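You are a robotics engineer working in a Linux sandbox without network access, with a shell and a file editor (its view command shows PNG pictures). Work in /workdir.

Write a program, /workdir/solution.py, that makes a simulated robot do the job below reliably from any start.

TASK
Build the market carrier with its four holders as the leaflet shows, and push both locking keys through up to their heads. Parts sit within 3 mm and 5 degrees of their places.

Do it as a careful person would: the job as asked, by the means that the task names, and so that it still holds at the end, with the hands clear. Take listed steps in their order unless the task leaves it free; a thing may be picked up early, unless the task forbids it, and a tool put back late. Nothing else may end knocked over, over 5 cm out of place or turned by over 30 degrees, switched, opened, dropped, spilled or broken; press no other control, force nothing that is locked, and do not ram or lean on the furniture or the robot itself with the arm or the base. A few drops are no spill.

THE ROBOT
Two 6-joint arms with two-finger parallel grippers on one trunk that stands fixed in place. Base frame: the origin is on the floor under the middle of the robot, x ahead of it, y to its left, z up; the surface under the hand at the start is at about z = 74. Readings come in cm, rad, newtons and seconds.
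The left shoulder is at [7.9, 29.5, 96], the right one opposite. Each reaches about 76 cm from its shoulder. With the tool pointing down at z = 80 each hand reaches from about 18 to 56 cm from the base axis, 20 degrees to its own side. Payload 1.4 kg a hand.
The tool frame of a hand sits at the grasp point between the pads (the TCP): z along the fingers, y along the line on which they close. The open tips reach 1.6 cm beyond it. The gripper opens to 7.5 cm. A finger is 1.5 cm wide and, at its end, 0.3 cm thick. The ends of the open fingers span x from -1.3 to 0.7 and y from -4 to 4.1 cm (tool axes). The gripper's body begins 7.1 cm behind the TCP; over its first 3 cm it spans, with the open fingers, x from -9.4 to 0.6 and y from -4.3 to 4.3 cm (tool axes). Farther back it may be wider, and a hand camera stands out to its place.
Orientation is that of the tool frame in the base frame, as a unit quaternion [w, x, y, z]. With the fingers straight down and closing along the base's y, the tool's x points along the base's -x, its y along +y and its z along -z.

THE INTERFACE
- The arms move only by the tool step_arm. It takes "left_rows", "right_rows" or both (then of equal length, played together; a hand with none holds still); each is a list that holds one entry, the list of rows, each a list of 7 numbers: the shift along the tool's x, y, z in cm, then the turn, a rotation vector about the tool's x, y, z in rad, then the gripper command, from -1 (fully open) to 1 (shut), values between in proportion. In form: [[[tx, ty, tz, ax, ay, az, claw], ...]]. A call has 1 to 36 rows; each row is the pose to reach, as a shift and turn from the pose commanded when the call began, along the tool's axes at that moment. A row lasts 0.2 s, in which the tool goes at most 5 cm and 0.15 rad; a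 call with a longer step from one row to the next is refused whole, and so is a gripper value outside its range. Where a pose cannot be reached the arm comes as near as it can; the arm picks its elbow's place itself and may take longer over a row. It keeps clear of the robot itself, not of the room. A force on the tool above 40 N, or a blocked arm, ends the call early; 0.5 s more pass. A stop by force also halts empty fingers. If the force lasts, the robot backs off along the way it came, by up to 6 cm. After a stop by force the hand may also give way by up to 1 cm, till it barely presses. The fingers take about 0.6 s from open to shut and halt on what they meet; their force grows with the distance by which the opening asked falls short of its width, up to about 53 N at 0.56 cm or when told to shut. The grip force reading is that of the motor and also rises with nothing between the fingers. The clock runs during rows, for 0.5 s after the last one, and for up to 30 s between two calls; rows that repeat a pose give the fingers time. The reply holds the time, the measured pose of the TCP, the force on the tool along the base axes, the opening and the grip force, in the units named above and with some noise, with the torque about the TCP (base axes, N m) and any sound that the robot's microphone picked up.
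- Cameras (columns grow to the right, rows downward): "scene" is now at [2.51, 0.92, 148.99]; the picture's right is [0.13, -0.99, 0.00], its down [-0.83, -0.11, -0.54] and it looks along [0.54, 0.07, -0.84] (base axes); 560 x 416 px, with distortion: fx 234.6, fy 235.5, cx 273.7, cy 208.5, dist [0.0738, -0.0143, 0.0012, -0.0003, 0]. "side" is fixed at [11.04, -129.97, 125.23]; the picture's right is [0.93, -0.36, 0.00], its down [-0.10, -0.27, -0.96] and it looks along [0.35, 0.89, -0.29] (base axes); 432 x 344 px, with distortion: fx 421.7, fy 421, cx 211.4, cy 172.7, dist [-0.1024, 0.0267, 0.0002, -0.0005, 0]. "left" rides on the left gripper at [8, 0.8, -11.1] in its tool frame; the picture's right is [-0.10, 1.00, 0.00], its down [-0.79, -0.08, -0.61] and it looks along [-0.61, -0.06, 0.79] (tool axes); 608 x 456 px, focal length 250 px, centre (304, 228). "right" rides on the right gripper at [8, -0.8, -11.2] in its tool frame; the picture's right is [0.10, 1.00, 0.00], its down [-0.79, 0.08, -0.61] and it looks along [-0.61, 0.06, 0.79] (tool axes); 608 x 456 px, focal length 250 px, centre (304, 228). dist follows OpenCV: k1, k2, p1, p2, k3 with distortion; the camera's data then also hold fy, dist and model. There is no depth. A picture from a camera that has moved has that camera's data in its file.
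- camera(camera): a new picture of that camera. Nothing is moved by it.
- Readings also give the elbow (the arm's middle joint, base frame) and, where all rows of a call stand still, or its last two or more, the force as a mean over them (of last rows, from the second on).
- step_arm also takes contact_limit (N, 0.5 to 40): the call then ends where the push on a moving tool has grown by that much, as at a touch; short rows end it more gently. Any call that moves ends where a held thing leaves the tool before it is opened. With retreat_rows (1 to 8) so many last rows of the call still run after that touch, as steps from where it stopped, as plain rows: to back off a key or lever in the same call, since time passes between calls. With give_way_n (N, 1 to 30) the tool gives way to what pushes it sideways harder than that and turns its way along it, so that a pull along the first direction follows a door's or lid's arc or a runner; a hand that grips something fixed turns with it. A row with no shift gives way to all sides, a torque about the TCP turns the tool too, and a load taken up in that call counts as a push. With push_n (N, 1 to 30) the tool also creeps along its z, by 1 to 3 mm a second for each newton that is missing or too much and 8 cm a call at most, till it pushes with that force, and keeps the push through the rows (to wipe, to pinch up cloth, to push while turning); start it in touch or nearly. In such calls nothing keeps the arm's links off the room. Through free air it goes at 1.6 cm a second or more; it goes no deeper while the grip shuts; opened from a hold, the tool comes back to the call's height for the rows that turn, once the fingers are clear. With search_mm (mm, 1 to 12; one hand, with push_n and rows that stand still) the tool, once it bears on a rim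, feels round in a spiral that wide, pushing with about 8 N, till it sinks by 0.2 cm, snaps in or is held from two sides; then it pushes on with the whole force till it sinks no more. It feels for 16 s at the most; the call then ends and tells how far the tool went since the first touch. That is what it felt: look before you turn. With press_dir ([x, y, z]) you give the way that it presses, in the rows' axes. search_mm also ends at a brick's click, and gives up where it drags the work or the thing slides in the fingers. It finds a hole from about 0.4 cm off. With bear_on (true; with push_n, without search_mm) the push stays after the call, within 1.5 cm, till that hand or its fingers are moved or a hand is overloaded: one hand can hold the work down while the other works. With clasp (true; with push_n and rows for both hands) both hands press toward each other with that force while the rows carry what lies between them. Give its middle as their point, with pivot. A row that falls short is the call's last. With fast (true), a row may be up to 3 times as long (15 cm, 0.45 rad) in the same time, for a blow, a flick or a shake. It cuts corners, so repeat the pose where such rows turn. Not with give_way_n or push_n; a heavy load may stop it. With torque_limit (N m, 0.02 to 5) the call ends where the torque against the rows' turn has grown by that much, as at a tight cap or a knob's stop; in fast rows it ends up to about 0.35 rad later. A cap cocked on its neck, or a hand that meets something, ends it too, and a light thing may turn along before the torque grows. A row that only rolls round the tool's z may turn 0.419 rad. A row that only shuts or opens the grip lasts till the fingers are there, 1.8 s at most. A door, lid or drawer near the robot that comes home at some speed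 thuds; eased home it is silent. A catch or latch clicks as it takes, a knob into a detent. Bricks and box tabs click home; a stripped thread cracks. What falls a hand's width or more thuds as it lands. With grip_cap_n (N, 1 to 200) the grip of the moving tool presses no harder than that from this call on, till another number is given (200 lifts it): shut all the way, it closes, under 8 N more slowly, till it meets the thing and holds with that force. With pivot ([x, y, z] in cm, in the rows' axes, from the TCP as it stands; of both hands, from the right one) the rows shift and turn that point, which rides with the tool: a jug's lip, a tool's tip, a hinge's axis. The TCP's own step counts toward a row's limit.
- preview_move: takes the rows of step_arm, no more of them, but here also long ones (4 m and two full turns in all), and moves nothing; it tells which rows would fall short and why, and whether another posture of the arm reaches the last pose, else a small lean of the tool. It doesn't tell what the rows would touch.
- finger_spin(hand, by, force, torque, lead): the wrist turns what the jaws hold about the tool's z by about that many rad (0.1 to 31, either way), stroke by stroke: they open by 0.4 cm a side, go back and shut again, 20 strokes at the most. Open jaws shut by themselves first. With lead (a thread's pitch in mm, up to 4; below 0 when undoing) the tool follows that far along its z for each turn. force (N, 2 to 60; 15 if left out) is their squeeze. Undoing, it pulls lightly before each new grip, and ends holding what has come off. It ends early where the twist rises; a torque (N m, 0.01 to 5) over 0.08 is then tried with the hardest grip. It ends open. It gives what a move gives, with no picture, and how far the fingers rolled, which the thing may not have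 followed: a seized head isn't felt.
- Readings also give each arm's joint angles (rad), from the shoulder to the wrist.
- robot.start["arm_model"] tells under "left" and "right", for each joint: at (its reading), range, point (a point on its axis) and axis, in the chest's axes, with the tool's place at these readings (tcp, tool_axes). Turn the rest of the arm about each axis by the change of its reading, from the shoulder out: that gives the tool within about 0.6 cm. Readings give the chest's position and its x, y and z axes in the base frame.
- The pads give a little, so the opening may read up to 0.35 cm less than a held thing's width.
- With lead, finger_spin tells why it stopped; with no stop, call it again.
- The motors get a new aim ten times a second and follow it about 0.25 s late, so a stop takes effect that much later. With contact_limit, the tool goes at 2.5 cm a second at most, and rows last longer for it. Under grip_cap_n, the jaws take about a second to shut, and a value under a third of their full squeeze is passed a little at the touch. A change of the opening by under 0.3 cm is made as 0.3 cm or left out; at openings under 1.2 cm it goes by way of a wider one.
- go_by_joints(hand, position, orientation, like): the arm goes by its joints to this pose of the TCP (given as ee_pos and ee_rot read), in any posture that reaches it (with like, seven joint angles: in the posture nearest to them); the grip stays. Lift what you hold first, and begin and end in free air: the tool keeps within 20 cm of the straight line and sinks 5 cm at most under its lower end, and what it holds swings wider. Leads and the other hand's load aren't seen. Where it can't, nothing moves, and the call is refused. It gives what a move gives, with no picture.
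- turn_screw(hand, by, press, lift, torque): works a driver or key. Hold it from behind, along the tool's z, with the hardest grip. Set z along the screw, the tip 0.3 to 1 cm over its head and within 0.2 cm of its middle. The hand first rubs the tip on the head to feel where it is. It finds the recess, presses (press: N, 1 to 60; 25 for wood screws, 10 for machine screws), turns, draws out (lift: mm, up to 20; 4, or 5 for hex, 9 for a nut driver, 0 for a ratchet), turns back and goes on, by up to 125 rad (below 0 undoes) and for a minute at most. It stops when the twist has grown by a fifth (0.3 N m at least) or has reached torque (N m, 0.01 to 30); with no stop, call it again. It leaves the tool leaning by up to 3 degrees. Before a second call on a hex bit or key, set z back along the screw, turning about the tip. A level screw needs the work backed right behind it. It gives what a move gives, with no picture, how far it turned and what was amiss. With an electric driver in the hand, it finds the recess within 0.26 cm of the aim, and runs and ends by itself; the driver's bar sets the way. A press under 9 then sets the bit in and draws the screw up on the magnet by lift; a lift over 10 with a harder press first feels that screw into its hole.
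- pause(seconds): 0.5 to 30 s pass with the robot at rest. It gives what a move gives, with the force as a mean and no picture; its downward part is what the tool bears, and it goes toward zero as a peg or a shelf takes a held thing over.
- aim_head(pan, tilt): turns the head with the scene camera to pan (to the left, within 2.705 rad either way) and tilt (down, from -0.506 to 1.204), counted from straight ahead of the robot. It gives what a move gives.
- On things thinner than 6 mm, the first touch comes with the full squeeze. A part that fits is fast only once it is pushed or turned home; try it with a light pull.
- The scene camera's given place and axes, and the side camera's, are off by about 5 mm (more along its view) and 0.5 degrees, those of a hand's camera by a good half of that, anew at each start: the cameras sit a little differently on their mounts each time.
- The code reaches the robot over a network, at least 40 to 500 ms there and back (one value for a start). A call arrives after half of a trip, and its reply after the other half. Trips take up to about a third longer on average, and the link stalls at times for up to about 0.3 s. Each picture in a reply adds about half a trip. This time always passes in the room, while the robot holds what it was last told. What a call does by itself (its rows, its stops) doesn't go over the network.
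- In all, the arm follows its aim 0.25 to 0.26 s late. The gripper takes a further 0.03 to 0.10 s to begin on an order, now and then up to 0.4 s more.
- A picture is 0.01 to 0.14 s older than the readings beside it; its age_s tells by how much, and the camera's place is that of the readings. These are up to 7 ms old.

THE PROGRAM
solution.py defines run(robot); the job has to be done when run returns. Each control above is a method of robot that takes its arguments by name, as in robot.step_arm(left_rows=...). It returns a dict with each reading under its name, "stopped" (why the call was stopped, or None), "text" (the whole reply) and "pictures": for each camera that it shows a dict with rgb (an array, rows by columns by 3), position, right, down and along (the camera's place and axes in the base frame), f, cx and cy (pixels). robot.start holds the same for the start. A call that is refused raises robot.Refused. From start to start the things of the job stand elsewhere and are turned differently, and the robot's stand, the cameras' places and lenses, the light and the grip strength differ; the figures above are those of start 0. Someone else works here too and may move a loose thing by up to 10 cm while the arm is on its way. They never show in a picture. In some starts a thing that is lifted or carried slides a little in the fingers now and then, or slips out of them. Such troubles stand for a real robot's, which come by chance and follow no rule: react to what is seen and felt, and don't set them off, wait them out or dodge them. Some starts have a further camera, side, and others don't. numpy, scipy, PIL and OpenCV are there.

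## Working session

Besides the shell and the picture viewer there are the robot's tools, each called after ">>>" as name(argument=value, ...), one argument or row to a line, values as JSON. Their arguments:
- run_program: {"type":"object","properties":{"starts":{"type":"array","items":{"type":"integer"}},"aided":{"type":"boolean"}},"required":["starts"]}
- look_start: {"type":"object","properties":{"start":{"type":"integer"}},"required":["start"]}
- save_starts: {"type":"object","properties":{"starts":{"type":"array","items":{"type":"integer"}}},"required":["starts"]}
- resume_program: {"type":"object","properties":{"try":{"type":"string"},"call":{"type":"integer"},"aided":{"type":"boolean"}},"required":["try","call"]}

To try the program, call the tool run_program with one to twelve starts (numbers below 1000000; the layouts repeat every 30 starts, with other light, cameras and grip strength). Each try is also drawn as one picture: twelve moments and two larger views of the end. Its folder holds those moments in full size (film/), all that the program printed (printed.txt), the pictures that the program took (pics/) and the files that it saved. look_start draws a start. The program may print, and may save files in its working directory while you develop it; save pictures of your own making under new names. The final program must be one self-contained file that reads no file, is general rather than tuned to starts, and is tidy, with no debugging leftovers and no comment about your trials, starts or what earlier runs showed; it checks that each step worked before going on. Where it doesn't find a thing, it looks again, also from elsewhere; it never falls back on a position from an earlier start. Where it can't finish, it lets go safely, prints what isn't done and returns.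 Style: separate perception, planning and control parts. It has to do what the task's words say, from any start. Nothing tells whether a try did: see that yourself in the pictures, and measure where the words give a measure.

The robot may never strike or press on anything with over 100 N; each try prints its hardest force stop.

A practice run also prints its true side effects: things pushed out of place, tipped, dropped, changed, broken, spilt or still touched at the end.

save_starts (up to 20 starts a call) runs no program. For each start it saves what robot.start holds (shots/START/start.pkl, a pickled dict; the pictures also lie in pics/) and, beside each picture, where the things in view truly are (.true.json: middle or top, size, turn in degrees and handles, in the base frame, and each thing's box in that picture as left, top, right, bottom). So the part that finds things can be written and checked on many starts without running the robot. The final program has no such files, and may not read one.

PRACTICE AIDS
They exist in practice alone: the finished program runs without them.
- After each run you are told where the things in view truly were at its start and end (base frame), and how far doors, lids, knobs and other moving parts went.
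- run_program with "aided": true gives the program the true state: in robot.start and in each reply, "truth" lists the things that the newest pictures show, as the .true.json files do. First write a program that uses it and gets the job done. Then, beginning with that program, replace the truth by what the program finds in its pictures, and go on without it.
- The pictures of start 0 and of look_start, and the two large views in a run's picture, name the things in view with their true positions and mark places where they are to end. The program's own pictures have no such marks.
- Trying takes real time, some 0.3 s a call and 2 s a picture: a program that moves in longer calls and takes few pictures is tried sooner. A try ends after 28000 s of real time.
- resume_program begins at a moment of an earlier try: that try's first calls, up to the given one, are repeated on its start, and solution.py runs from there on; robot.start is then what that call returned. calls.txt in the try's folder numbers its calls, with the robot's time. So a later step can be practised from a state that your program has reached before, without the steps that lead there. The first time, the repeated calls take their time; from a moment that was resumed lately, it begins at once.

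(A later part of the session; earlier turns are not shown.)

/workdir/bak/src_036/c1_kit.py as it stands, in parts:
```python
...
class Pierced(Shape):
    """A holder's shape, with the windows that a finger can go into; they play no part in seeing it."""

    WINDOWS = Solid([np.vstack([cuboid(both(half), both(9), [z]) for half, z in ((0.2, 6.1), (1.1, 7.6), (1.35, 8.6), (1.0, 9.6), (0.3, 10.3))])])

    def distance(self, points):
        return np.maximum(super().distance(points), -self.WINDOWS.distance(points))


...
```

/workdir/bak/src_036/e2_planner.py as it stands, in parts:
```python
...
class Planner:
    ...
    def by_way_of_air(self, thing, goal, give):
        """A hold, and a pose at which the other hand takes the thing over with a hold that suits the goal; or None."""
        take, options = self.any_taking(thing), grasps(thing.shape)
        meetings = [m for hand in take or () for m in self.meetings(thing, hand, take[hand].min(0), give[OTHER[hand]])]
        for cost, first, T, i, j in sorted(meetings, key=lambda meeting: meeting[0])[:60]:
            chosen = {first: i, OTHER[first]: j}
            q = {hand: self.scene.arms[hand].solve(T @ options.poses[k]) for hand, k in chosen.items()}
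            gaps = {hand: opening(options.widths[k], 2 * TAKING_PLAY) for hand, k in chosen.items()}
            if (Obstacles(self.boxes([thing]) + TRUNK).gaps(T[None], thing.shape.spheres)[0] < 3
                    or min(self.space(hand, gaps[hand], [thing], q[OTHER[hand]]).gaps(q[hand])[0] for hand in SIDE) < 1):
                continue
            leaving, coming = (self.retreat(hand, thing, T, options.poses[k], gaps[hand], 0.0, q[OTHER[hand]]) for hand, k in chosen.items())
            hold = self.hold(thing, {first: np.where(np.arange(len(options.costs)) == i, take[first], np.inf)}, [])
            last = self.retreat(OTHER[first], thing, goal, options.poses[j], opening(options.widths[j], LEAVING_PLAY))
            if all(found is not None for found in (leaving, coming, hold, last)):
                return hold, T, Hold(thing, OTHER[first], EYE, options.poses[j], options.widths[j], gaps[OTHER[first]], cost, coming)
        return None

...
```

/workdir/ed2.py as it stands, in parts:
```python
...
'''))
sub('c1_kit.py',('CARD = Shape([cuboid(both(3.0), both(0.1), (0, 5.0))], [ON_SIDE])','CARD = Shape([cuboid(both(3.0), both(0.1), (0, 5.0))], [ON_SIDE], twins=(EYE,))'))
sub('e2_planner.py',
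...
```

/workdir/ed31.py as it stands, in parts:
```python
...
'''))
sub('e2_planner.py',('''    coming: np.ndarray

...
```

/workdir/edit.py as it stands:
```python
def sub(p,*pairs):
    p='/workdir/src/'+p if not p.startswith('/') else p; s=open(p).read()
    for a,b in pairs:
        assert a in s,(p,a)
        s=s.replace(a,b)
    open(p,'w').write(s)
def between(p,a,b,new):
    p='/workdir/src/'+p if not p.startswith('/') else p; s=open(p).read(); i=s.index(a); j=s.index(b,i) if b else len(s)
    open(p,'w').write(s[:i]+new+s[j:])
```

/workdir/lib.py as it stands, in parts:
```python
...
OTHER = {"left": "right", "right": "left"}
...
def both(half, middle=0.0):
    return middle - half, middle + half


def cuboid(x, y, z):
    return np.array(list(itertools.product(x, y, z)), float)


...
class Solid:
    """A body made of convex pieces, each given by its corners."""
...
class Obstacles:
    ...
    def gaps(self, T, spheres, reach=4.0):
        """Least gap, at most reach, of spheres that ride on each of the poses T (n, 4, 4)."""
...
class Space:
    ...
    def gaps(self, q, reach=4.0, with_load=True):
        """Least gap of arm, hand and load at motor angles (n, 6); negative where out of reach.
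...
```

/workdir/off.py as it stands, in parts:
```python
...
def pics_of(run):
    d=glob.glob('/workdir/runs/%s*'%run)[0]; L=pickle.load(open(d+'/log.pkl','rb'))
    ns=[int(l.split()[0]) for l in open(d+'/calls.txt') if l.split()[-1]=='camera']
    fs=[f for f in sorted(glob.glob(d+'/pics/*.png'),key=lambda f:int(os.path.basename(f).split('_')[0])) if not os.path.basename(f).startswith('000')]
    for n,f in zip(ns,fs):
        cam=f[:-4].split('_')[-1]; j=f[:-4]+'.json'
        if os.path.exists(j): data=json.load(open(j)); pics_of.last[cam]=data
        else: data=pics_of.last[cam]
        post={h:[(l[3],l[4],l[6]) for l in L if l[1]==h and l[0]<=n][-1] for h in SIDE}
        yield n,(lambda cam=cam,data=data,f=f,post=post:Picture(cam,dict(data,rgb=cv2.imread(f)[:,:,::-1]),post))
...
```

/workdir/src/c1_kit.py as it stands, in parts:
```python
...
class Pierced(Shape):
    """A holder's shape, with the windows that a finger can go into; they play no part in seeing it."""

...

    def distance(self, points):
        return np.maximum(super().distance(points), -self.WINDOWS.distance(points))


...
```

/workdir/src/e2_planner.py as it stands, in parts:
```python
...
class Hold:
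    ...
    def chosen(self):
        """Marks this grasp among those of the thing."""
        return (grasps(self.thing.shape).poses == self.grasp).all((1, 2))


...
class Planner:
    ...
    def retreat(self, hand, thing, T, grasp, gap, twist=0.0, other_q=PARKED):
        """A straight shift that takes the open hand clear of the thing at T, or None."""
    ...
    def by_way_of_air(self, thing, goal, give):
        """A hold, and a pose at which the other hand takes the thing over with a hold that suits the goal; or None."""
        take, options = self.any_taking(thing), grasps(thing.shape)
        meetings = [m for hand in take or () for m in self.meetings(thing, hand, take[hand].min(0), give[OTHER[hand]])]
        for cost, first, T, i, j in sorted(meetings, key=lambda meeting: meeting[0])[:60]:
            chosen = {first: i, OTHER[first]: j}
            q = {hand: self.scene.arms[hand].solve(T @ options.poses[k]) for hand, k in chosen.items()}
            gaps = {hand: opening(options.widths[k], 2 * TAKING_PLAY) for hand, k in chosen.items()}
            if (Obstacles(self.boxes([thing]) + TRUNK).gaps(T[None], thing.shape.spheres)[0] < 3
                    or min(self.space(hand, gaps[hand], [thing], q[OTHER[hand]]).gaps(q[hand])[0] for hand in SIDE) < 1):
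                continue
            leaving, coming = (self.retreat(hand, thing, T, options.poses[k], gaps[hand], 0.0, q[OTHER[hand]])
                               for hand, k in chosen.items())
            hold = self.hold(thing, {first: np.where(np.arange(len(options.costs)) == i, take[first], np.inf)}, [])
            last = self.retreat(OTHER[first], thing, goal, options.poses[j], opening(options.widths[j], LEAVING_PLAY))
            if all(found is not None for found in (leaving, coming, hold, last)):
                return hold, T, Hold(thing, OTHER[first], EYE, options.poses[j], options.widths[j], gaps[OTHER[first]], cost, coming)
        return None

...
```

```bash
cd /workdir; cut -c1-260 runs/037_start45/trace.txt | sed 's/upr.*key\[[^]]*\]//'; cat > ed35.py <<'E'
from edit import sub
sub('c1_kit.py',('''    WINDOWS = Solid([np.vstack([cuboid(both(half), both(9), [z]) for half, z in ((0.2, 6.1), (1.1, 7.6), (1.35, 8.6), (1.0, 9.6), (0.3, 10.3))])])
''','''    OUTLINE = (0.2, 6.1), (1.1, 7.6), (1.35, 8.6), (1.0, 9.6), (0.3, 10.3)
    WINDOWS = Solid([np.vstack([cuboid(both(half), both(9), [z]) for half, z in OUTLINE])])
'''))
sub('e2_planner.py',('''            leaving, coming = (self.retreat(hand, thing, T, options.poses[k], gaps[hand], 0.0, q[OTHER[hand]]) for hand, k in chosen.items())
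''','''            leaving, coming = (self.retreat(hand, thing, T, options.poses[k], gaps[hand], 0.0, q[OTHER[hand]])
                               for hand, k in chosen.items())
'''))
E
python3 ed35.py; python3 lint.py; cat cat.py
```

```text
    o1l  fl - #1011
    o2l  fl 33/46 #1013
    o3r  fl 28/30 #1016
    o4r  fl 34/44 #1018
FINAL ['stall card']  car[-0.3 -0.0 0.2|-4.6 0.0 -0.1]
REACH #1018 t1604 stall card [46.2  1.9 97.4] left c0.65 w0.2 [0.  0.  2.8] z [-0.  -0.7 -0.7]
    o5s 11/16 fl 50/58 #1020
    o6l 23/27 fl - #1022
    o7s 12/15 fl 48/58 #1023
    o8l 26/31 fl - #1025
    o9s 12/15 fl 50/59 #1026
    at [0.9 -0.8 0.3|0.1 0.0 -0.1]
    o10l 11/14 fl 13/14 #1037
    o11l 30/33 fl - #1039
    o12r 17/25 fl 23/25 #1042
    o13r 25/31 fl - #1044
FINAL []  car[0.1 0.2 0.1|-0.3 -0.0 0.1]
undefined set() set() unused set() long lines 0
import glob,sys
def source(upto='z'):
    return '\n\n'.join(open(f).read().strip('\n')+'\n' for f in sorted(glob.glob('/workdir/src/*.py')) if f.split('/')[-1]<upto)
if __name__=='__main__':
    open('/workdir/lib.py','w').write(source())
    extra=''.join('\n\n'+open(f).read() for f in sys.argv[1:])
    open('/workdir/solution.py','w').write(source()+extra)
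```

```bash
cd /workdir; python3 lint.py && python3 cat.py && python3 -c "import solution" && wc -l solution.py && cp -r src bak/src_038
```

```text
undefined set() set() unused set() long lines 0
3432 solution.py
```

>>> run_program(
  starts=[90,91,92,93,94,95,96,97,98,99,100,101],
)

```text
start 90: the program ran to its end; ended at 1633 s after 1021 calls; force stops 0; side effects: none; picture: runs/038_start90/film.png
truly, at the start (base frame, cm): carrier floor middle [58.6, -2.7, 74.9], turned -90.0 degrees; long divider middle [55.4, -25.8, 77.4], turned -7.0 degrees; long divider middle [54.8, -30.0, 77.4], turned -7.0 degrees; long divider middle [54.3, -34.2, 77.4], turned -7.0 degrees; cross divider middle [53.7, -38.3, 77.0], turned -7.0 degrees; carrier upright middle [70.7, -43.1, 85.3], turned -15.0 degrees; locking key middle [35.8, -15.2, 74.9], turned 160.0 degrees; carrier upright middle [51.1, -50.9, 85.3], turned 61.0 degrees; locking key middle [35.5, 3.9, 74.9], turned 4.0 degrees; handle bar middle [41.7, -4.7, 74.8], turned -90.0 degrees; stall card middle [39.8, -30.2, 77.9], turned -97.0 degrees; seat block middle [38.0, 35.9, 75.6], turned -81.0 degrees; market holder middle [50.1, 31.7, 81.9], turned 19.0 degrees; seat block middle [45.4, 46.3, 75.6], turned 162.0 degrees; market holder middle [49.3, 18.3, 81.9], turned 3.0 degrees; seat block middle [37.1, 22.7, 75.6], turned 172.0 degrees
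truly, at the end (base frame, cm): carrier floor middle [45.6, -2.1, 74.9], turned -95.0 degrees; long divider middle [54.9, -2.9, 77.4], turned 85.0 degrees; long divider middle [36.2, -1.4, 77.4], turned 85.0 degrees; long divider middle [45.6, -2.1, 77.4], turned 85.0 degrees; cross divider middle [45.6, -2.1, 77.8], turned -5.0 degrees; carrier upright middle [44.6, -13.9, 85.8], turned 85.0 degrees; locking key middle [44.6, -13.6, 96.2], turned -95.0 degrees; carrier upright middle [46.5, 9.7, 85.8], turned 85.0 degrees; locking key middle [46.5, 9.3, 96.2], turned 85.0 degrees; handle bar middle [45.5, -2.1, 94.4], turned -95.0 degrees; stall card middle [45.5, -2.1, 96.7], turned -94.0 degrees; seat block middle [40.1, -7.3, 76.4], turned -95.0 degrees; market holder middle [50.8, 2.9, 83.7], turned -5.0 degrees; seat block middle [41.0, 3.9, 76.4], turned 85.0 degrees; market holder middle [49.9, -8.0, 83.7], turned -5.0 degrees; seat block middle [51.0, 3.0, 76.4], turned 85.0 degrees
Mishap: a thing was not where it had been

start 91: the program ran to its end; ended at 1668 s after 1048 calls; force stops 0; side effects: none; picture: runs/038_start91/film.png
truly, at the start (base frame, cm): carrier floor middle [51.7, 4.8, 74.9], turned -90.0 degrees; long divider middle [43.1, -15.4, 77.4], turned 0.0 degrees; long divider middle [43.1, -19.6, 77.4], turned 0.0 degrees; long divider middle [43.1, -23.8, 77.4], turned 0.0 degrees; cross divider middle [43.1, -28.0, 77.0], turned 0.0 degrees; carrier upright middle [61.2, -38.5, 85.3], turned -14.0 degrees; locking key middle [28.4, 15.2, 74.9], turned 33.0 degrees; carrier upright middle [53.8, -41.2, 85.3], turned 158.0 degrees; locking key middle [28.7, -1.5, 74.9], turned 10.0 degrees; handle bar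 middle [35.0, 7.1, 74.8], turned -88.0 degrees; stall card middle [28.3, -21.7, 77.9], turned -90.0 degrees; seat block middle [59.4, 43.9, 75.6], turned -68.0 degrees; market holder middle [47.9, 41.3, 81.9], turned -2.0 degrees; seat block middle [38.4, 44.3, 75.6], turned 19.0 degrees; market holder middle [44.5, 26.4, 81.9], turned -18.0 degrees; seat block middle [36.4, 52.9, 75.6], turned 40.0 degrees
truly, at the end (base frame, cm): carrier floor middle [45.6, 3.3, 74.9], turned -90.0 degrees; long divider middle [54.9, 3.5, 77.4], turned -90.0 degrees; long divider middle [45.5, 3.4, 77.4], turned 90.0 degrees; long divider middle [36.1, 3.3, 77.4], turned 90.0 degrees; cross divider middle [45.5, 3.4, 77.8], turned 0.0 degrees; carrier upright middle [45.6, -8.5, 85.8], turned 90.0 degrees; locking key middle [45.6, -8.2, 96.2], turned -90.0 degrees; carrier upright middle [45.5, 15.1, 85.8], turned 90.0 degrees; locking key middle [45.5, 14.8, 96.2], turned 90.0 degrees; handle bar middle [45.5, 3.3, 94.4], turned -90.0 degrees; stall card middle [45.5, 3.3, 96.7], turned -90.0 degrees; seat block middle [40.5, 8.9, 76.4], turned -90.0 degrees; market holder middle [50.4, -2.1, 83.7], turned 0.0 degrees; seat block middle [50.5, 8.9, 76.4], turned -90.0 degrees; market holder middle [50.3, 8.9, 83.7], turned 0.0 degrees; seat block middle [50.6, -2.2, 76.4], turned -90.0 degrees

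start 92: the program ran to its end; ended at 1736 s after 909 calls; force stops 0; side effects: none; picture: runs/038_start92/film.png
truly, at the start (base frame, cm): carrier floor middle [41.5, 7.9, 74.9], turned -93.0 degrees; long divider middle [37.8, -13.1, 77.4], turned 0.0 degrees; long divider middle [37.8, -17.3, 77.4], turned 0.0 degrees; long divider middle [37.8, -21.5, 77.4], turned 0.0 degrees; cross divider middle [37.8, -25.7, 77.0], turned 0.0 degrees; carrier upright middle [54.5, -29.1, 85.3], turned 101.0 degrees; locking key middle [19.0, 14.1, 74.9], turned -51.0 degrees; carrier upright middle [50.9, -40.3, 85.3], turned -132.0 degrees; locking key middle [19.3, 22.3, 74.9], turned 97.0 degrees; handle bar middle [25.6, 6.5, 74.8], turned -90.0 degrees; stall card middle [23.0, -19.4, 77.9], turned -90.0 degrees; seat block middle [69.3, 42.9, 75.6], turned -99.0 degrees; market holder middle [37.4, 44.7, 81.9], turned 11.0 degrees; seat block middle [26.5, 27.8, 75.6], turned -94.0 degrees; market holder middle [36.7, 29.1, 81.9], turned 0.0 degrees; seat block middle [25.5, 47.7, 75.6], turned 55.0 degrees
truly, at the end (base frame, cm): carrier floor middle [41.4, 7.9, 74.9], turned -93.0 degrees; long divider middle [37.8, -13.1, 77.4], turned 0.0 degrees; long divider middle [37.8, -17.3, 77.4], turned 0.0 degrees; long divider middle [37.8, -21.5, 77.4], turned 0.0 degrees; cross divider middle [37.8, -25.7, 77.0], turned 0.0 degrees; carrier upright middle [54.5, -29.1, 85.3], turned 101.0 degrees; locking key middle [19.0, 14.1, 74.9], turned -51.0 degrees; carrier upright middle [50.9, -40.3, 85.3], turned -132.0 degrees; locking key middle [19.3, 22.3, 74.9], turned 97.0 degrees; handle bar middle [25.6, 6.5, 74.8], turned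 -90.0 degrees; stall card middle [23.0, -19.4, 77.9], turned -90.0 degrees; seat block middle [36.2, 2.6, 76.4], turned -93.0 degrees; market holder middle [25.6, 48.8, 81.9], turned 87.0 degrees; seat block middle [46.8, 13.2, 76.4], turned -93.0 degrees; market holder middle [28.4, -41.7, 81.9], turned -167.0 degrees; seat block middle [46.1, 2.0, 76.4], turned 87.0 degrees
Mishap: the left arm was stopped
Mishap: the seat block can't be seen in the fingers
Mishap: no way to take the seat block
Mishap: no way to take the seat block
Mishap: no way to take the seat block
Mishap: no way to take the seat block
Not finished: the work makes no headway. Still to be fitted: seat block, long divider, long divider, long divider, cross divider, holder, holder, holder, holder, upright, upright, handle bar, locking key, locking key, stall card.

start 93: the program ran to its end; ended at 1408 s after 875 calls; force stops 0; side effects: none; picture: runs/038_start93/film.png
truly, at the start (base frame, cm): carrier floor middle [52.5, 0.6, 74.9], turned -91.0 degrees; long divider middle [50.2, -19.9, 77.4], turned -1.0 degrees; long divider middle [50.2, -24.1, 77.4], turned -1.0 degrees; long divider middle [50.1, -28.3, 77.4], turned -1.0 degrees; cross divider middle [50.0, -32.5, 77.0], turned -1.0 degrees; carrier upright middle [46.6, -45.9, 85.3], turned 55.0 degrees; locking key middle [28.0, 17.2, 74.9], turned -160.0 degrees; carrier upright middle [44.8, -16.5, 85.3], turned 89.0 degrees; locking key middle [29.4, -19.0, 74.9], turned -40.0 degrees; handle bar middle [37.4, 2.6, 74.8], turned -88.0 degrees; stall card middle [35.3, -25.9, 77.9], turned -91.0 degrees; seat block middle [32.4, 36.4, 75.6], turned 168.0 degrees; market holder middle [45.8, 40.5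, 81.9], turned -5.0 degrees; seat block middle [30.3, 44.7, 75.6], turned 114.0 degrees; market holder middle [47.5, 26.2, 81.9], turned -5.0 degrees; seat block middle [50.5, 51.3, 75.6], turned 154.0 degrees
truly, at the end (base frame, cm): carrier floor middle [46.7, 0.6, 74.9], turned -91.0 degrees; long divider middle [37.3, 0.8, 77.4], turned 89.0 degrees; long divider middle [46.7, 0.5, 77.4], turned 89.0 degrees; long divider middle [56.1, 0.5, 77.4], turned 89.0 degrees; cross divider middle [46.7, 0.6, 77.8], turned -1.0 degrees; carrier upright middle [46.9, 12.4, 85.8], turned 89.0 degrees; locking key middle [46.5, -10.9, 96.1], turned -91.0 degrees; carrier upright middle [46.5, -11.2, 85.8], turned 89.0 degrees; locking key middle [46.9, 12.1, 96.1], turned 89.0 degrees; handle bar middle [46.7, 0.6, 94.4], turned 89.0 degrees; stall card middle [46.7, 0.7, 96.7], turned -90.0 degrees; seat block middle [51.6, -5.1, 76.4], turned 89.0 degrees; market holder middle [41.7, 6.3, 83.7], turned -1.0 degrees; seat block middle [41.7, -4.9, 76.4], turned -91.0 degrees; market holder middle [51.7, 6.1, 83.7], turned -1.0 degrees; seat block middle [41.8, 6.2, 76.4], turned 89.0 degrees

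start 94: the program ran to its end; ended at 1648 s after 933 calls; force stops 0; side effects: none; picture: runs/038_start94/film.png
truly, at the start (base frame, cm): carrier floor middle [57.3, 2.4, 74.9], turned -84.0 degrees; long divider middle [54.4, -19.4, 77.4], turned -4.0 degrees; long divider middle [54.1, -23.6, 77.4], turned -4.0 degrees; long divider middle [53.8, -27.8, 77.4], turned -4.0 degrees; cross divider middle [53.5, -32.0, 77.0], turned -4.0 degrees; carrier upright middle [53.5, -44.0, 85.3], turned 98.0 degrees; locking key middle [32.8, -7.4, 74.9], turned 27.0 degrees; carrier upright middle [69.2, -17.8, 85.3], turned 177.0 degrees; locking key middle [33.9, 19.4, 74.9], turned 155.0 degrees; handle bar middle [39.7, 1.0, 74.8], turned -87.0 degrees; stall card middle [39.1, -24.6, 77.9], turned -94.0 degrees; seat block middle [35.4, 28.6, 75.6], turned -7.0 degrees; market holder middle [48.0, 38.3, 81.9], turned -7.0 degrees; seat block middle [37.6, 37.1, 75.6], turned -115.0 degrees; market holder middle [45.4, 24.8, 81.9], turned -17.0 degrees; seat block middle [62.8, 48.7, 75.6], turned -30.0 degrees
truly, at the end (base frame, cm): carrier floor middle [48.5, 0.4, 74.9], turned -87.0 degrees; long divider middle [39.1, -0.2, 77.4], turned 93.0 degrees; long divider middle [48.5, 0.4, 77.4], turned 93.0 degrees; long divider middle [57.9, 0.9, 77.4], turned 93.0 degrees; cross divider middle [48.4, 0.4, 77.8], turned 3.0 degrees; carrier upright middle [47.8, 12.2, 85.8], turned 93.0 degrees; locking key middle [47.8, 11.9, 96.1], turned 93.0 degrees; carrier upright middle [49.1, -11.3, 85.8], turned -87.0 degrees; locking key middle [49.1, -11.0, 96.2], turned -87.0 degrees; handle bar middle [48.4, 0.5, 94.4], turned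 -87.0 degrees; stall card middle [48.4, 0.6, 96.7], turned -86.0 degrees; seat block middle [43.8, -5.4, 76.4], turned -87.0 degrees; market holder middle [53.6, -4.7, 83.7], turned 3.0 degrees; seat block middle [53.7, -4.8, 76.4], turned -87.0 degrees; market holder middle [53.0, 6.2, 83.7], turned 3.0 degrees; seat block middle [43.1, 5.7, 76.4], turned -87.0 degrees

start 95: the program ran to its end; ended at 2212 s after 1051 calls; force stops 0; side effects: none; picture: runs/038_start95/film.png
truly, at the start (base frame, cm): carrier floor middle [45.9, 1.5, 74.9], turned -85.0 degrees; long divider middle [43.4, -17.9, 77.4], turned -4.0 degrees; long divider middle [43.2, -22.1, 77.4], turned -4.0 degrees; long divider middle [42.9, -26.3, 77.4], turned -4.0 degrees; cross divider middle [42.7, -30.5, 77.0], turned -4.0 degrees; carrier upright middle [45.5, -43.6, 85.3], turned -104.0 degrees; locking key middle [25.6, 9.5, 74.9], turned -90.0 degrees; carrier upright middle [39.1, -43.4, 85.3], turned -24.0 degrees; locking key middle [24.2, -0.5, 74.9], turned -128.0 degrees; handle bar middle [30.6, 1.5, 74.8], turned -90.0 degrees; stall card middle [28.2, -23.3, 77.9], turned -94.0 degrees; seat block middle [24.3, 36.2, 75.6], turned 156.0 degrees; market holder middle [36.1, 36.2, 81.9], turned 21.0 degrees; seat block middle [49.5, 37.7, 75.6], turned -92.0 degrees; market holder middle [39.5, 23.2, 81.9], turned -6.0 degrees; seat block middle [32.9, 48.0, 75.6], turned 29.0 degrees
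truly, at the end (base frame, cm): carrier floor middle [45.9, 1.5, 74.9], turned -85.0 degrees; long divider middle [45.9, 1.5, 77.4], turned 95.0 degrees; long divider middle [36.5, 0.7, 77.4], turned 95.0 degrees; long divider middle [55.3, 2.2, 77.4], turned -85.0 degrees; cross divider middle [45.9, 1.5, 77.8], turned 5.0 degrees; carrier upright middle [44.8, 13.2, 85.8], turned -85.0 degrees; locking key middle [44.8, 12.9, 96.2], turned 95.0 degrees; carrier upright middle [46.9, -10.3, 85.8], turned -85.0 degrees; locking key middle [46.8, -10.0, 96.2], turned -85.0 degrees; handle bar middle [45.8, 1.4, 94.4], turned -85.0 degrees; stall card middle [45.8, 1.5, 96.7], turned -85.0 degrees; seat block middle [40.4, 6.7, 76.4], turned 95.0 degrees; market holder middle [50.2, 7.5, 83.7], turned 5.0 degrees; seat block middle [41.4, -4.5, 76.4], turned -86.0 degrees; market holder middle [41.3, -4.4, 83.7], turned 5.0 degrees; market holder middle [40.4, 6.6, 83.7], turned 4.0 degrees
Mishap: a thing was not where it had been

start 96: the program ran to its end; ended at 812 s after 432 calls; force stops 0; side effects: none; picture: runs/038_start96/film.png
truly, at the start (base frame, cm): carrier floor middle [46.0, 1.5, 74.9], turned -90.0 degrees; long divider middle [43.0, -17.9, 77.4], turned -1.0 degrees; long divider middle [42.9, -22.1, 77.4], turned -1.0 degrees; long divider middle [42.9, -26.3, 77.4], turned -1.0 degrees; cross divider middle [42.8, -30.5, 77.0], turned -1.0 degrees; carrier upright middle [41.5, -46.3, 85.3], turned 114.0 degrees; locking key middle [24.4, 29.2, 74.9], turned -176.0 degrees; carrier upright middle [61.1, -29.9, 85.3], turned 13.0 degrees; locking key middle [25.0, -8.2, 74.9], turned 4.0 degrees; handle bar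 middle [30.7, 13.1, 74.8], turned -89.0 degrees; stall card middle [28.1, -24.0, 77.9], turned -91.0 degrees; seat block middle [32.5, 42.1, 75.6], turned -176.0 degrees; market holder middle [42.0, 38.9, 81.9], turned -12.0 degrees; seat block middle [33.3, 32.5, 75.6], turned -90.0 degrees; market holder middle [40.3, 22.6, 81.9], turned -9.0 degrees; seat block middle [40.2, 49.6, 75.6], turned -146.0 degrees
truly, at the end (base frame, cm): carrier floor middle [46.0, 1.5, 74.9], turned -90.0 degrees; long divider middle [55.1, 1.4, 77.4], turned 90.0 degrees; long divider middle [42.9, -22.1, 77.4], turned -1.0 degrees; long divider middle [42.9, -26.3, 77.4], turned -1.0 degrees; cross divider middle [42.8, -30.5, 77.0], turned -1.0 degrees; carrier upright middle [41.5, -46.3, 85.3], turned 114.0 degrees; locking key middle [24.4, 29.2, 74.9], turned -176.0 degrees; carrier upright middle [61.1, -29.9, 85.3], turned 13.0 degrees; locking key middle [25.0, -8.2, 74.9], turned 4.0 degrees; handle bar middle [30.7, 13.1, 74.8], turned -89.0 degrees; stall card middle [28.1, -24.0, 77.9], turned -91.0 degrees; seat block middle [51.0, 7.0, 76.4], turned 90.0 degrees; market holder middle [41.0, 29.9, 81.9], turned -42.0 degrees; seat block middle [41.0, -4.1, 76.4], turned -90.0 degrees; market holder middle [31.3, 39.2, 81.9], turned -15.0 degrees; seat block middle [41.0, 7.1, 76.4], turned 90.0 degrees
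Mishap: a thing was not where it had been
Mishap: a long divider stands askew
Mishap: the long divider's seat is out of reach
Mishap: the long divider's seat is out of reach
Mishap: the long divider's seat is out of reach
Mishap: the long divider's seat is out of reach
Mishap: the long divider's seat is out of reach
Mishap: the long divider's seat is out of reach
Mishap: the long divider's seat is out of reach
Mishap: the long divider's seat is out of reach
Not finished: the long divider's seat is out of reach. Still to be fitted: long divider, long divider, long divider, cross divider, holder, holder, holder, holder, upright, upright, handle bar, locking key, locking key, stall card.

start 97: the program ran to its end; ended at 1835 s after 1082 calls; force stops 0; side effects: none; picture: runs/038_start97/film.png
truly, at the start (base frame, cm): carrier floor middle [56.0, 1.5, 74.9], turned -90.0 degrees; long divider middle [54.8, -19.3, 77.4], turned 0.0 degrees; long divider middle [54.8, -23.5, 77.4], turned 0.0 degrees; long divider middle [54.8, -27.7, 77.4], turned 0.0 degrees; cross divider middle [54.8, -31.9, 77.0], turned 0.0 degrees; carrier upright middle [55.8, -45.9, 74.7], turned 99.0 degrees; locking key middle [34.9, 9.7, 74.9], turned 167.0 degrees; carrier upright middle [73.8, -42.6, 74.7], turned 121.0 degrees; locking key middle [33.3, -6.3, 74.9], turned 145.0 degrees; handle bar middle [40.6, 1.5, 74.8], turned -90.0 degrees; stall card middle [39.9, -25.6, 77.9], turned -90.0 degrees; seat block middle [57.9, 47.0, 75.6], turned 139.0 degrees; market holder middle [46.2, 48.5, 81.9], turned 106.0 degrees; seat block middle [38.5, 32.2, 75.6], turned 144.0 degrees; market holder middle [52.1, 34.9, 81.9], turned 175.0 degrees; seat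 block middle [34.3, 42.5, 75.6], turned -152.0 degrees
truly, at the end (base frame, cm): carrier floor middle [46.4, -0.5, 74.9], turned -93.0 degrees; long divider middle [55.8, -0.9, 77.4], turned 87.0 degrees; long divider middle [46.4, -0.4, 77.4], turned 87.0 degrees; long divider middle [37.0, -0.1, 77.4], turned 87.0 degrees; cross divider middle [46.3, -0.4, 77.8], turned -3.0 degrees; carrier upright middle [46.9, 11.3, 85.8], turned -92.0 degrees; locking key middle [46.9, 11.0, 96.2], turned 87.0 degrees; carrier upright middle [45.8, -12.3, 85.8], turned -92.0 degrees; locking key middle [45.8, -12.0, 96.2], turned -93.0 degrees; handle bar middle [46.4, -0.5, 94.4], turned -93.0 degrees; stall card middle [46.2, -0.5, 96.7], turned -93.0 degrees; market holder middle [50.9, -6.1, 83.7], turned -3.0 degrees; seat block middle [51.1, -6.3, 76.4], turned 87.0 degrees; market holder middle [51.5, 5.0, 83.7], turned 178.0 degrees; seat block middle [41.1, -5.8, 76.4], turned 87.0 degrees; market holder middle [41.2, -5.7, 83.7], turned -2.0 degrees

start 98: the program ran to its end; ended at 1503 s after 967 calls; force stops 0; side effects: none; picture: runs/038_start98/film.png
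truly, at the start (base frame, cm): carrier floor middle [52.9, 0.5, 74.9], turned -89.0 degrees; long divider middle [49.6, -18.2, 77.4], turned -1.0 degrees; long divider middle [49.5, -22.4, 77.4], turned -1.0 degrees; long divider middle [49.4, -26.6, 77.4], turned -1.0 degrees; cross divider middle [49.3, -30.9, 77.0], turned -1.0 degrees; carrier upright middle [63.7, -33.9, 85.3], turned 168.0 degrees; locking key middle [28.9, 22.8, 74.9], turned 112.0 degrees; carrier upright middle [37.8, -29.2, 78.6], turned 92.0 degrees; locking key middle [30.2, -7.1, 74.9], turned -122.0 degrees; handle bar middle [37.0, 1.2, 74.8], turned -84.0 degrees; stall card middle [34.6, -24.0, 77.9], turned -92.0 degrees; seat block middle [36.7, 23.0, 75.6], turned 77.0 degrees; market holder middle [50.1, 40.9, 81.9], turned 28.0 degrees; seat block middle [36.0, 48.7, 75.6], turned 8.0 degrees; market holder middle [46.1, 24.5, 81.9], turned 3.0 degrees; seat block middle [36.2, 36.1, 75.6], turned 20.0 degrees
truly, at the end (base frame, cm): carrier floor middle [46.3, -0.2, 74.9], turned -92.0 degrees; long divider middle [55.7, -0.4, 77.4], turned 88.0 degrees; long divider middle [46.3, -0.2, 77.4], turned 88.0 degrees; long divider middle [36.9, 0.1, 77.4], turned 88.0 degrees; cross divider middle [46.3, -0.2, 77.8], turned -2.0 degrees; carrier upright middle [46.0, -12.0, 85.8], turned -92.0 degrees; locking key middle [46.6, 11.3, 96.1], turned 88.0 degrees; carrier upright middle [46.6, 11.6, 85.8], turned 88.0 degrees; locking key middle [46.0, -11.7, 96.1], turned -92.0 degrees; handle bar middle [46.2, -0.1, 94.4], turned -92.0 degrees; stall card middle [46.2, -0.2, 96.7], turned -91.0 degrees; seat block middle [41.4, 5.5, 76.4], turned 88.0 degrees; market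 holder middle [51.0, -5.7, 83.7], turned -2.0 degrees; seat block middle [51.4, 5.3, 76.4], turned -91.0 degrees; market holder middle [51.3, 5.4, 83.7], turned -1.0 degrees; seat block middle [41.2, -5.6, 76.4], turned -91.0 degrees
Mishap: the locking key has not stayed in its seat

start 99: the program ran to its end; ended at 1584 s after 956 calls; force stops 0; side effects: none; picture: runs/038_start99/film.png
truly, at the start (base frame, cm): carrier floor middle [51.9, 8.0, 74.9], turned -87.0 degrees; long divider middle [51.4, -13.5, 77.4], turned -4.0 degrees; long divider middle [51.0, -17.7, 77.4], turned -4.0 degrees; long divider middle [50.7, -21.9, 77.4], turned -4.0 degrees; cross divider middle [50.4, -26.1, 77.0], turned -4.0 degrees; carrier upright middle [31.4, -30.4, 85.3], turned -16.0 degrees; locking key middle [30.4, 11.8, 74.9], turned 51.0 degrees; carrier upright middle [42.2, -38.6, 85.3], turned -131.0 degrees; locking key middle [28.6, 3.0, 74.9], turned 170.0 degrees; handle bar middle [36.3, 6.4, 74.8], turned -92.0 degrees; stall card middle [36.1, -18.7, 77.9], turned -94.0 degrees; seat block middle [38.0, 30.5, 75.6], turned 9.0 degrees; market holder middle [46.3, 41.2, 81.9], turned 1.0 degrees; seat block middle [33.7, 44.6, 75.6], turned -8.0 degrees; market holder middle [47.1, 29.2, 81.9], turned 1.0 degrees; seat block middle [42.9, 52.9, 75.6], turned -136.0 degrees
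truly, at the end (base frame, cm): carrier floor middle [45.9, 6.4, 74.9], turned -87.0 degrees; long divider middle [55.3, 7.0, 77.4], turned -87.0 degrees; long divider middle [45.9, 6.4, 77.4], turned 93.0 degrees; long divider middle [36.5, 5.9, 77.4], turned 93.0 degrees; cross divider middle [45.9, 6.4, 77.8], turned 3.0 degrees; carrier upright middle [45.2, 18.2, 85.8], turned 93.0 degrees; locking key middle [45.2, 17.9, 96.1], turned 93.0 degrees; carrier upright middle [46.6, -5.4, 85.8], turned -87.0 degrees; locking key middle [46.5, -5.1, 96.1], turned -87.0 degrees; handle bar middle [45.9, 6.4, 94.4], turned -86.0 degrees; stall card middle [45.8, 6.4, 96.7], turned -86.0 degrees; seat block middle [50.5, 12.3, 76.4], turned -87.0 degrees; market holder middle [51.1, 1.2, 83.7], turned 3.0 degrees; seat block middle [40.6, 11.7, 76.4], turned -87.0 degrees; market holder middle [50.4, 12.4, 83.7], turned 4.0 degrees; seat block middle [41.3, 0.6, 76.4], turned 93.0 degrees
Mishap: a thing was not where it had been

start 100: the program ran to its end; ended at 1740 s after 951 calls; force stops 0; side effects: none; picture: runs/038_start100/film.png
truly, at the start (base frame, cm): carrier floor middle [53.5, 4.4, 74.9], turned 93.0 degrees; long divider middle [49.2, -14.2, 77.4], turned -1.0 degrees; long divider middle [49.1, -18.4, 77.4], turned -1.0 degrees; long divider middle [49.1, -22.6, 77.4], turned -1.0 degrees; cross divider middle [49.0, -26.8, 77.0], turned -1.0 degrees; carrier upright middle [27.4, -22.0, 85.3], turned -146.0 degrees; locking key middle [31.9, 31.7, 74.9], turned -107.0 degrees; carrier upright middle [51.8, -41.8, 85.3], turned -26.0 degrees; locking key middle [37.8, -7.8, 74.9], turned 125.0 degrees; handle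 bar middle [30.7, 4.4, 74.8], turned -83.0 degrees; stall card middle [34.3, -20.2, 77.9], turned -91.0 degrees; seat block middle [29.5, 43.8, 75.6], turned 37.0 degrees; market holder middle [45.6, 41.4, 81.9], turned -4.0 degrees; seat block middle [68.6, 33.8, 75.6], turned -101.0 degrees; market holder middle [42.2, 28.8, 81.9], turned 1.0 degrees; seat block middle [37.9, 54.4, 75.6], turned 60.0 degrees
truly, at the end (base frame, cm): carrier floor middle [46.3, 6.3, 74.9], turned 93.0 degrees; long divider middle [55.6, 6.8, 77.4], turned -87.0 degrees; long divider middle [46.3, 6.3, 77.4], turned 93.0 degrees; long divider middle [36.8, 5.8, 77.4], turned 93.0 degrees; cross divider middle [46.2, 6.3, 77.8], turned 3.0 degrees; carrier upright middle [45.7, 18.1, 85.8], turned -87.0 degrees; locking key middle [45.7, 17.8, 96.1], turned 93.0 degrees; carrier upright middle [46.8, -5.5, 85.8], turned 93.0 degrees; locking key middle [46.8, -5.2, 96.2], turned -87.0 degrees; handle bar middle [46.2, 6.3, 94.4], turned -87.0 degrees; stall card middle [46.2, 6.3, 96.7], turned -87.0 degrees; seat block middle [51.0, 12.1, 76.4], turned 92.0 degrees; market holder middle [50.8, 12.1, 83.7], turned 3.0 degrees; seat block middle [41.6, 0.5, 76.4], turned -87.0 degrees; market holder middle [51.4, 1.0, 83.7], turned 2.0 degrees; seat block middle [51.5, 1.0, 76.4], turned -88.0 degrees
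Mishap: a thing was not where it had been

start 101: the simulator could not run this start; take another
```

View /workdir/runs/038_start96/film.png

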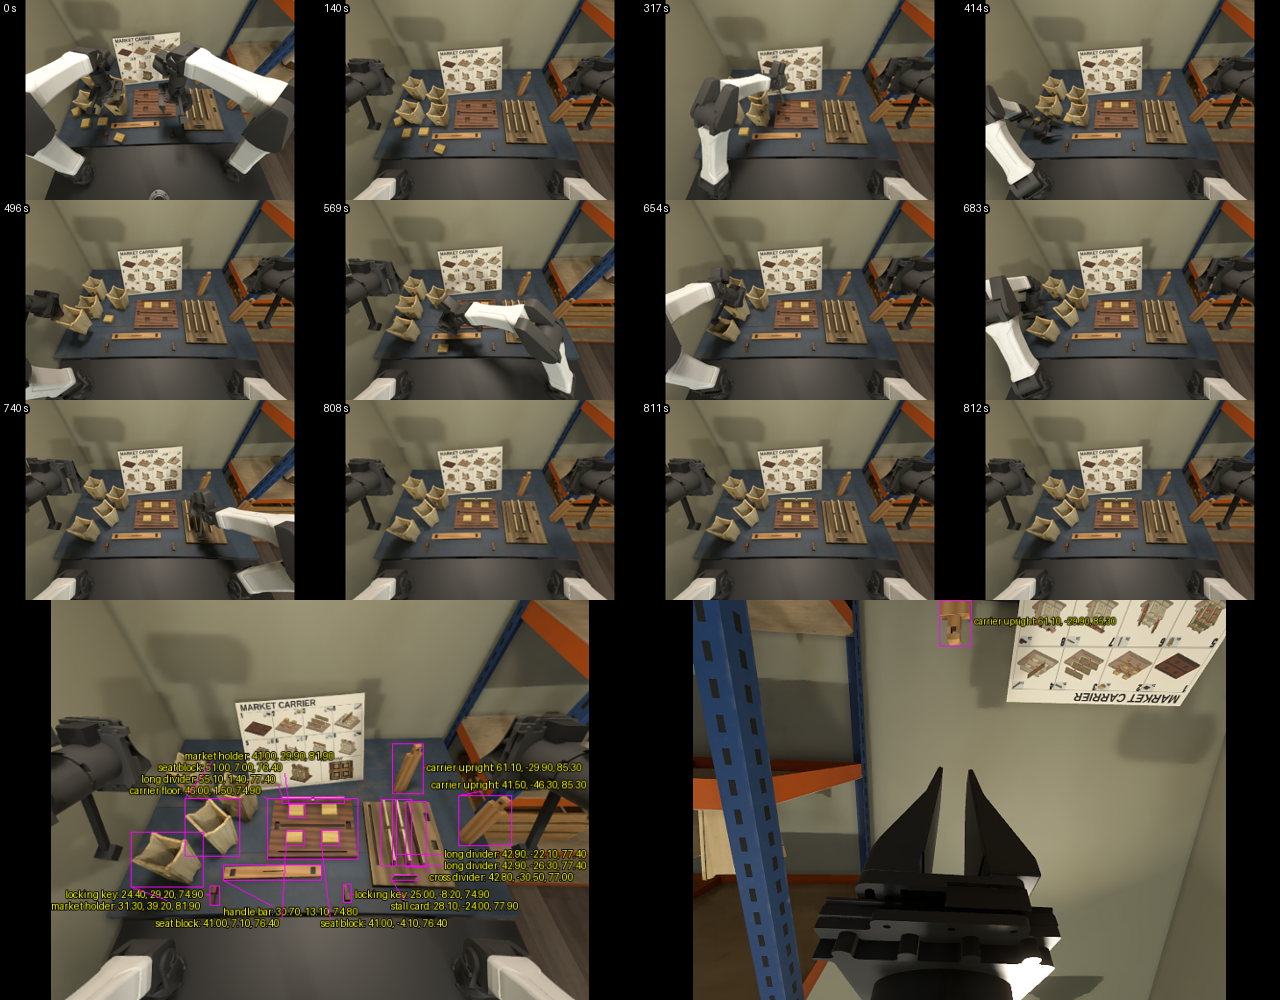

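View /workdir/runs/038_start92/film.png

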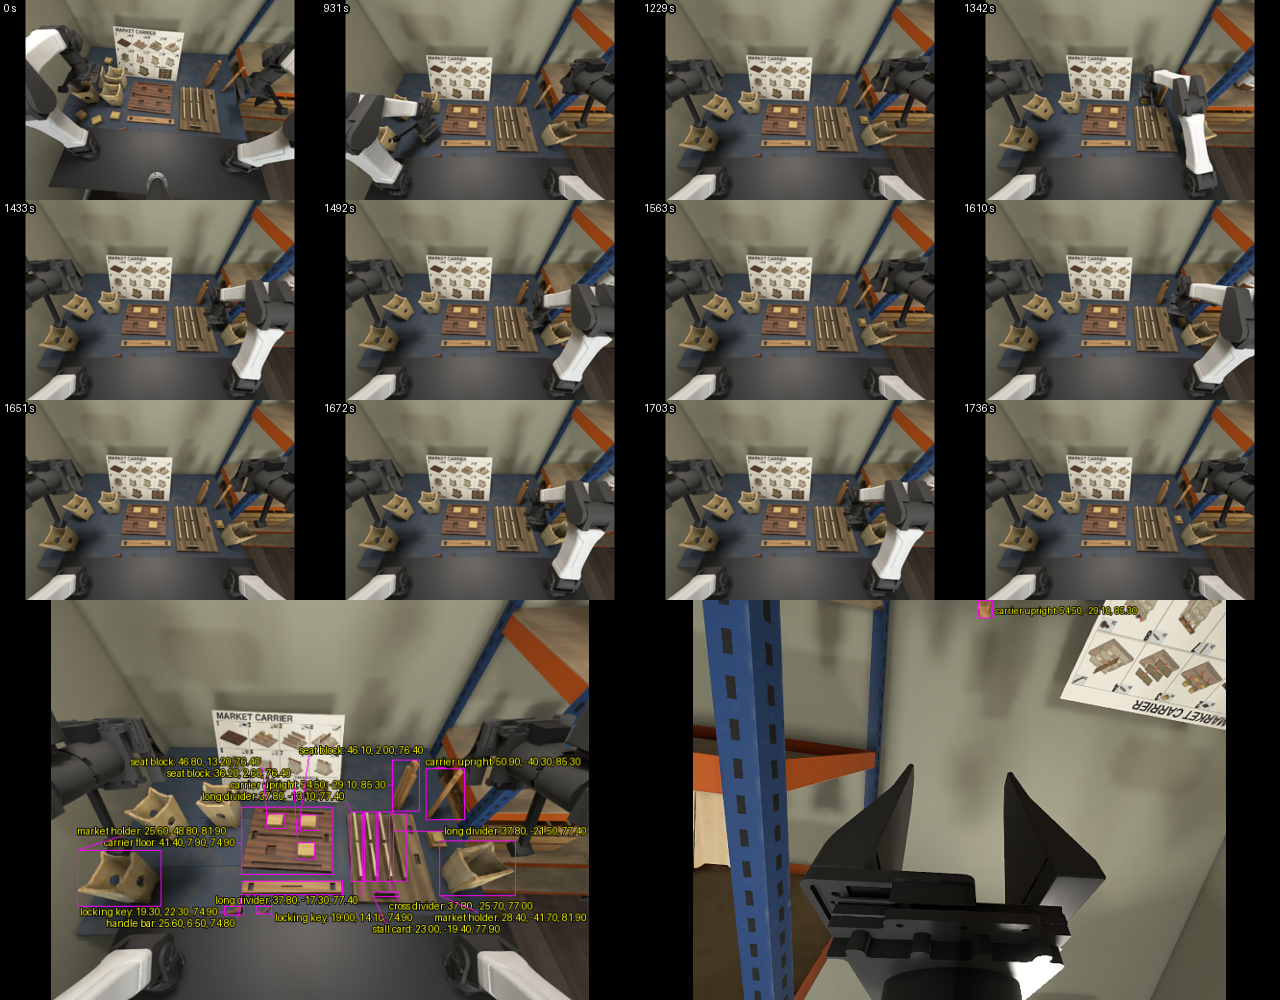

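```bash
cd /workdir; cat > sm.py <<'E'
# montage of a run's pictures: sm.py RUN CAMS LO HI COUNT [crop]
import sys,glob,os,cv2,numpy as np
d='/workdir/runs/'+sys.argv[1]; cams=sys.argv[2]; lo,hi,cnt=map(int,sys.argv[3:6])
L=[l.split() for l in open(d+'/calls.txt') if l.split()[-1]=='camera']
fs=[f for f in sorted(glob.glob(d+'/pics/*.png'),key=lambda f:int(os.path.basename(f).split('_')[0])) if not os.path.basename(f).startswith('000')]
c=[(l,f) for l,f in zip(L,fs) if lo<=int(l[0])<=hi and f.split('_')[-1][0] in cams]
c=[c[i] for i in np.unique(np.linspace(0,len(c)-1,cnt).astype(int))]; ims=[]
for l,f in c:
    im=cv2.imread(f)
    if 'scene' in f: im=im[70:340,70:490]
    im=cv2.resize(np.uint8(255*(im/255)**.75),(375,250)); cv2.putText(im,'#%s %s'%(l[0],l[1]),(4,16),0,.5,(0,255,255),1); ims.append(im)
while len(ims)%4: ims.append(0*ims[0])
cv2.imwrite('/workdir/v/a.jpg',np.vstack([np.hstack(ims[i:i+4]) for i in range(0,len(ims),4)]))
E
python3 sm.py 038_start92 s 50 909 20
```

```text
(no output)
```

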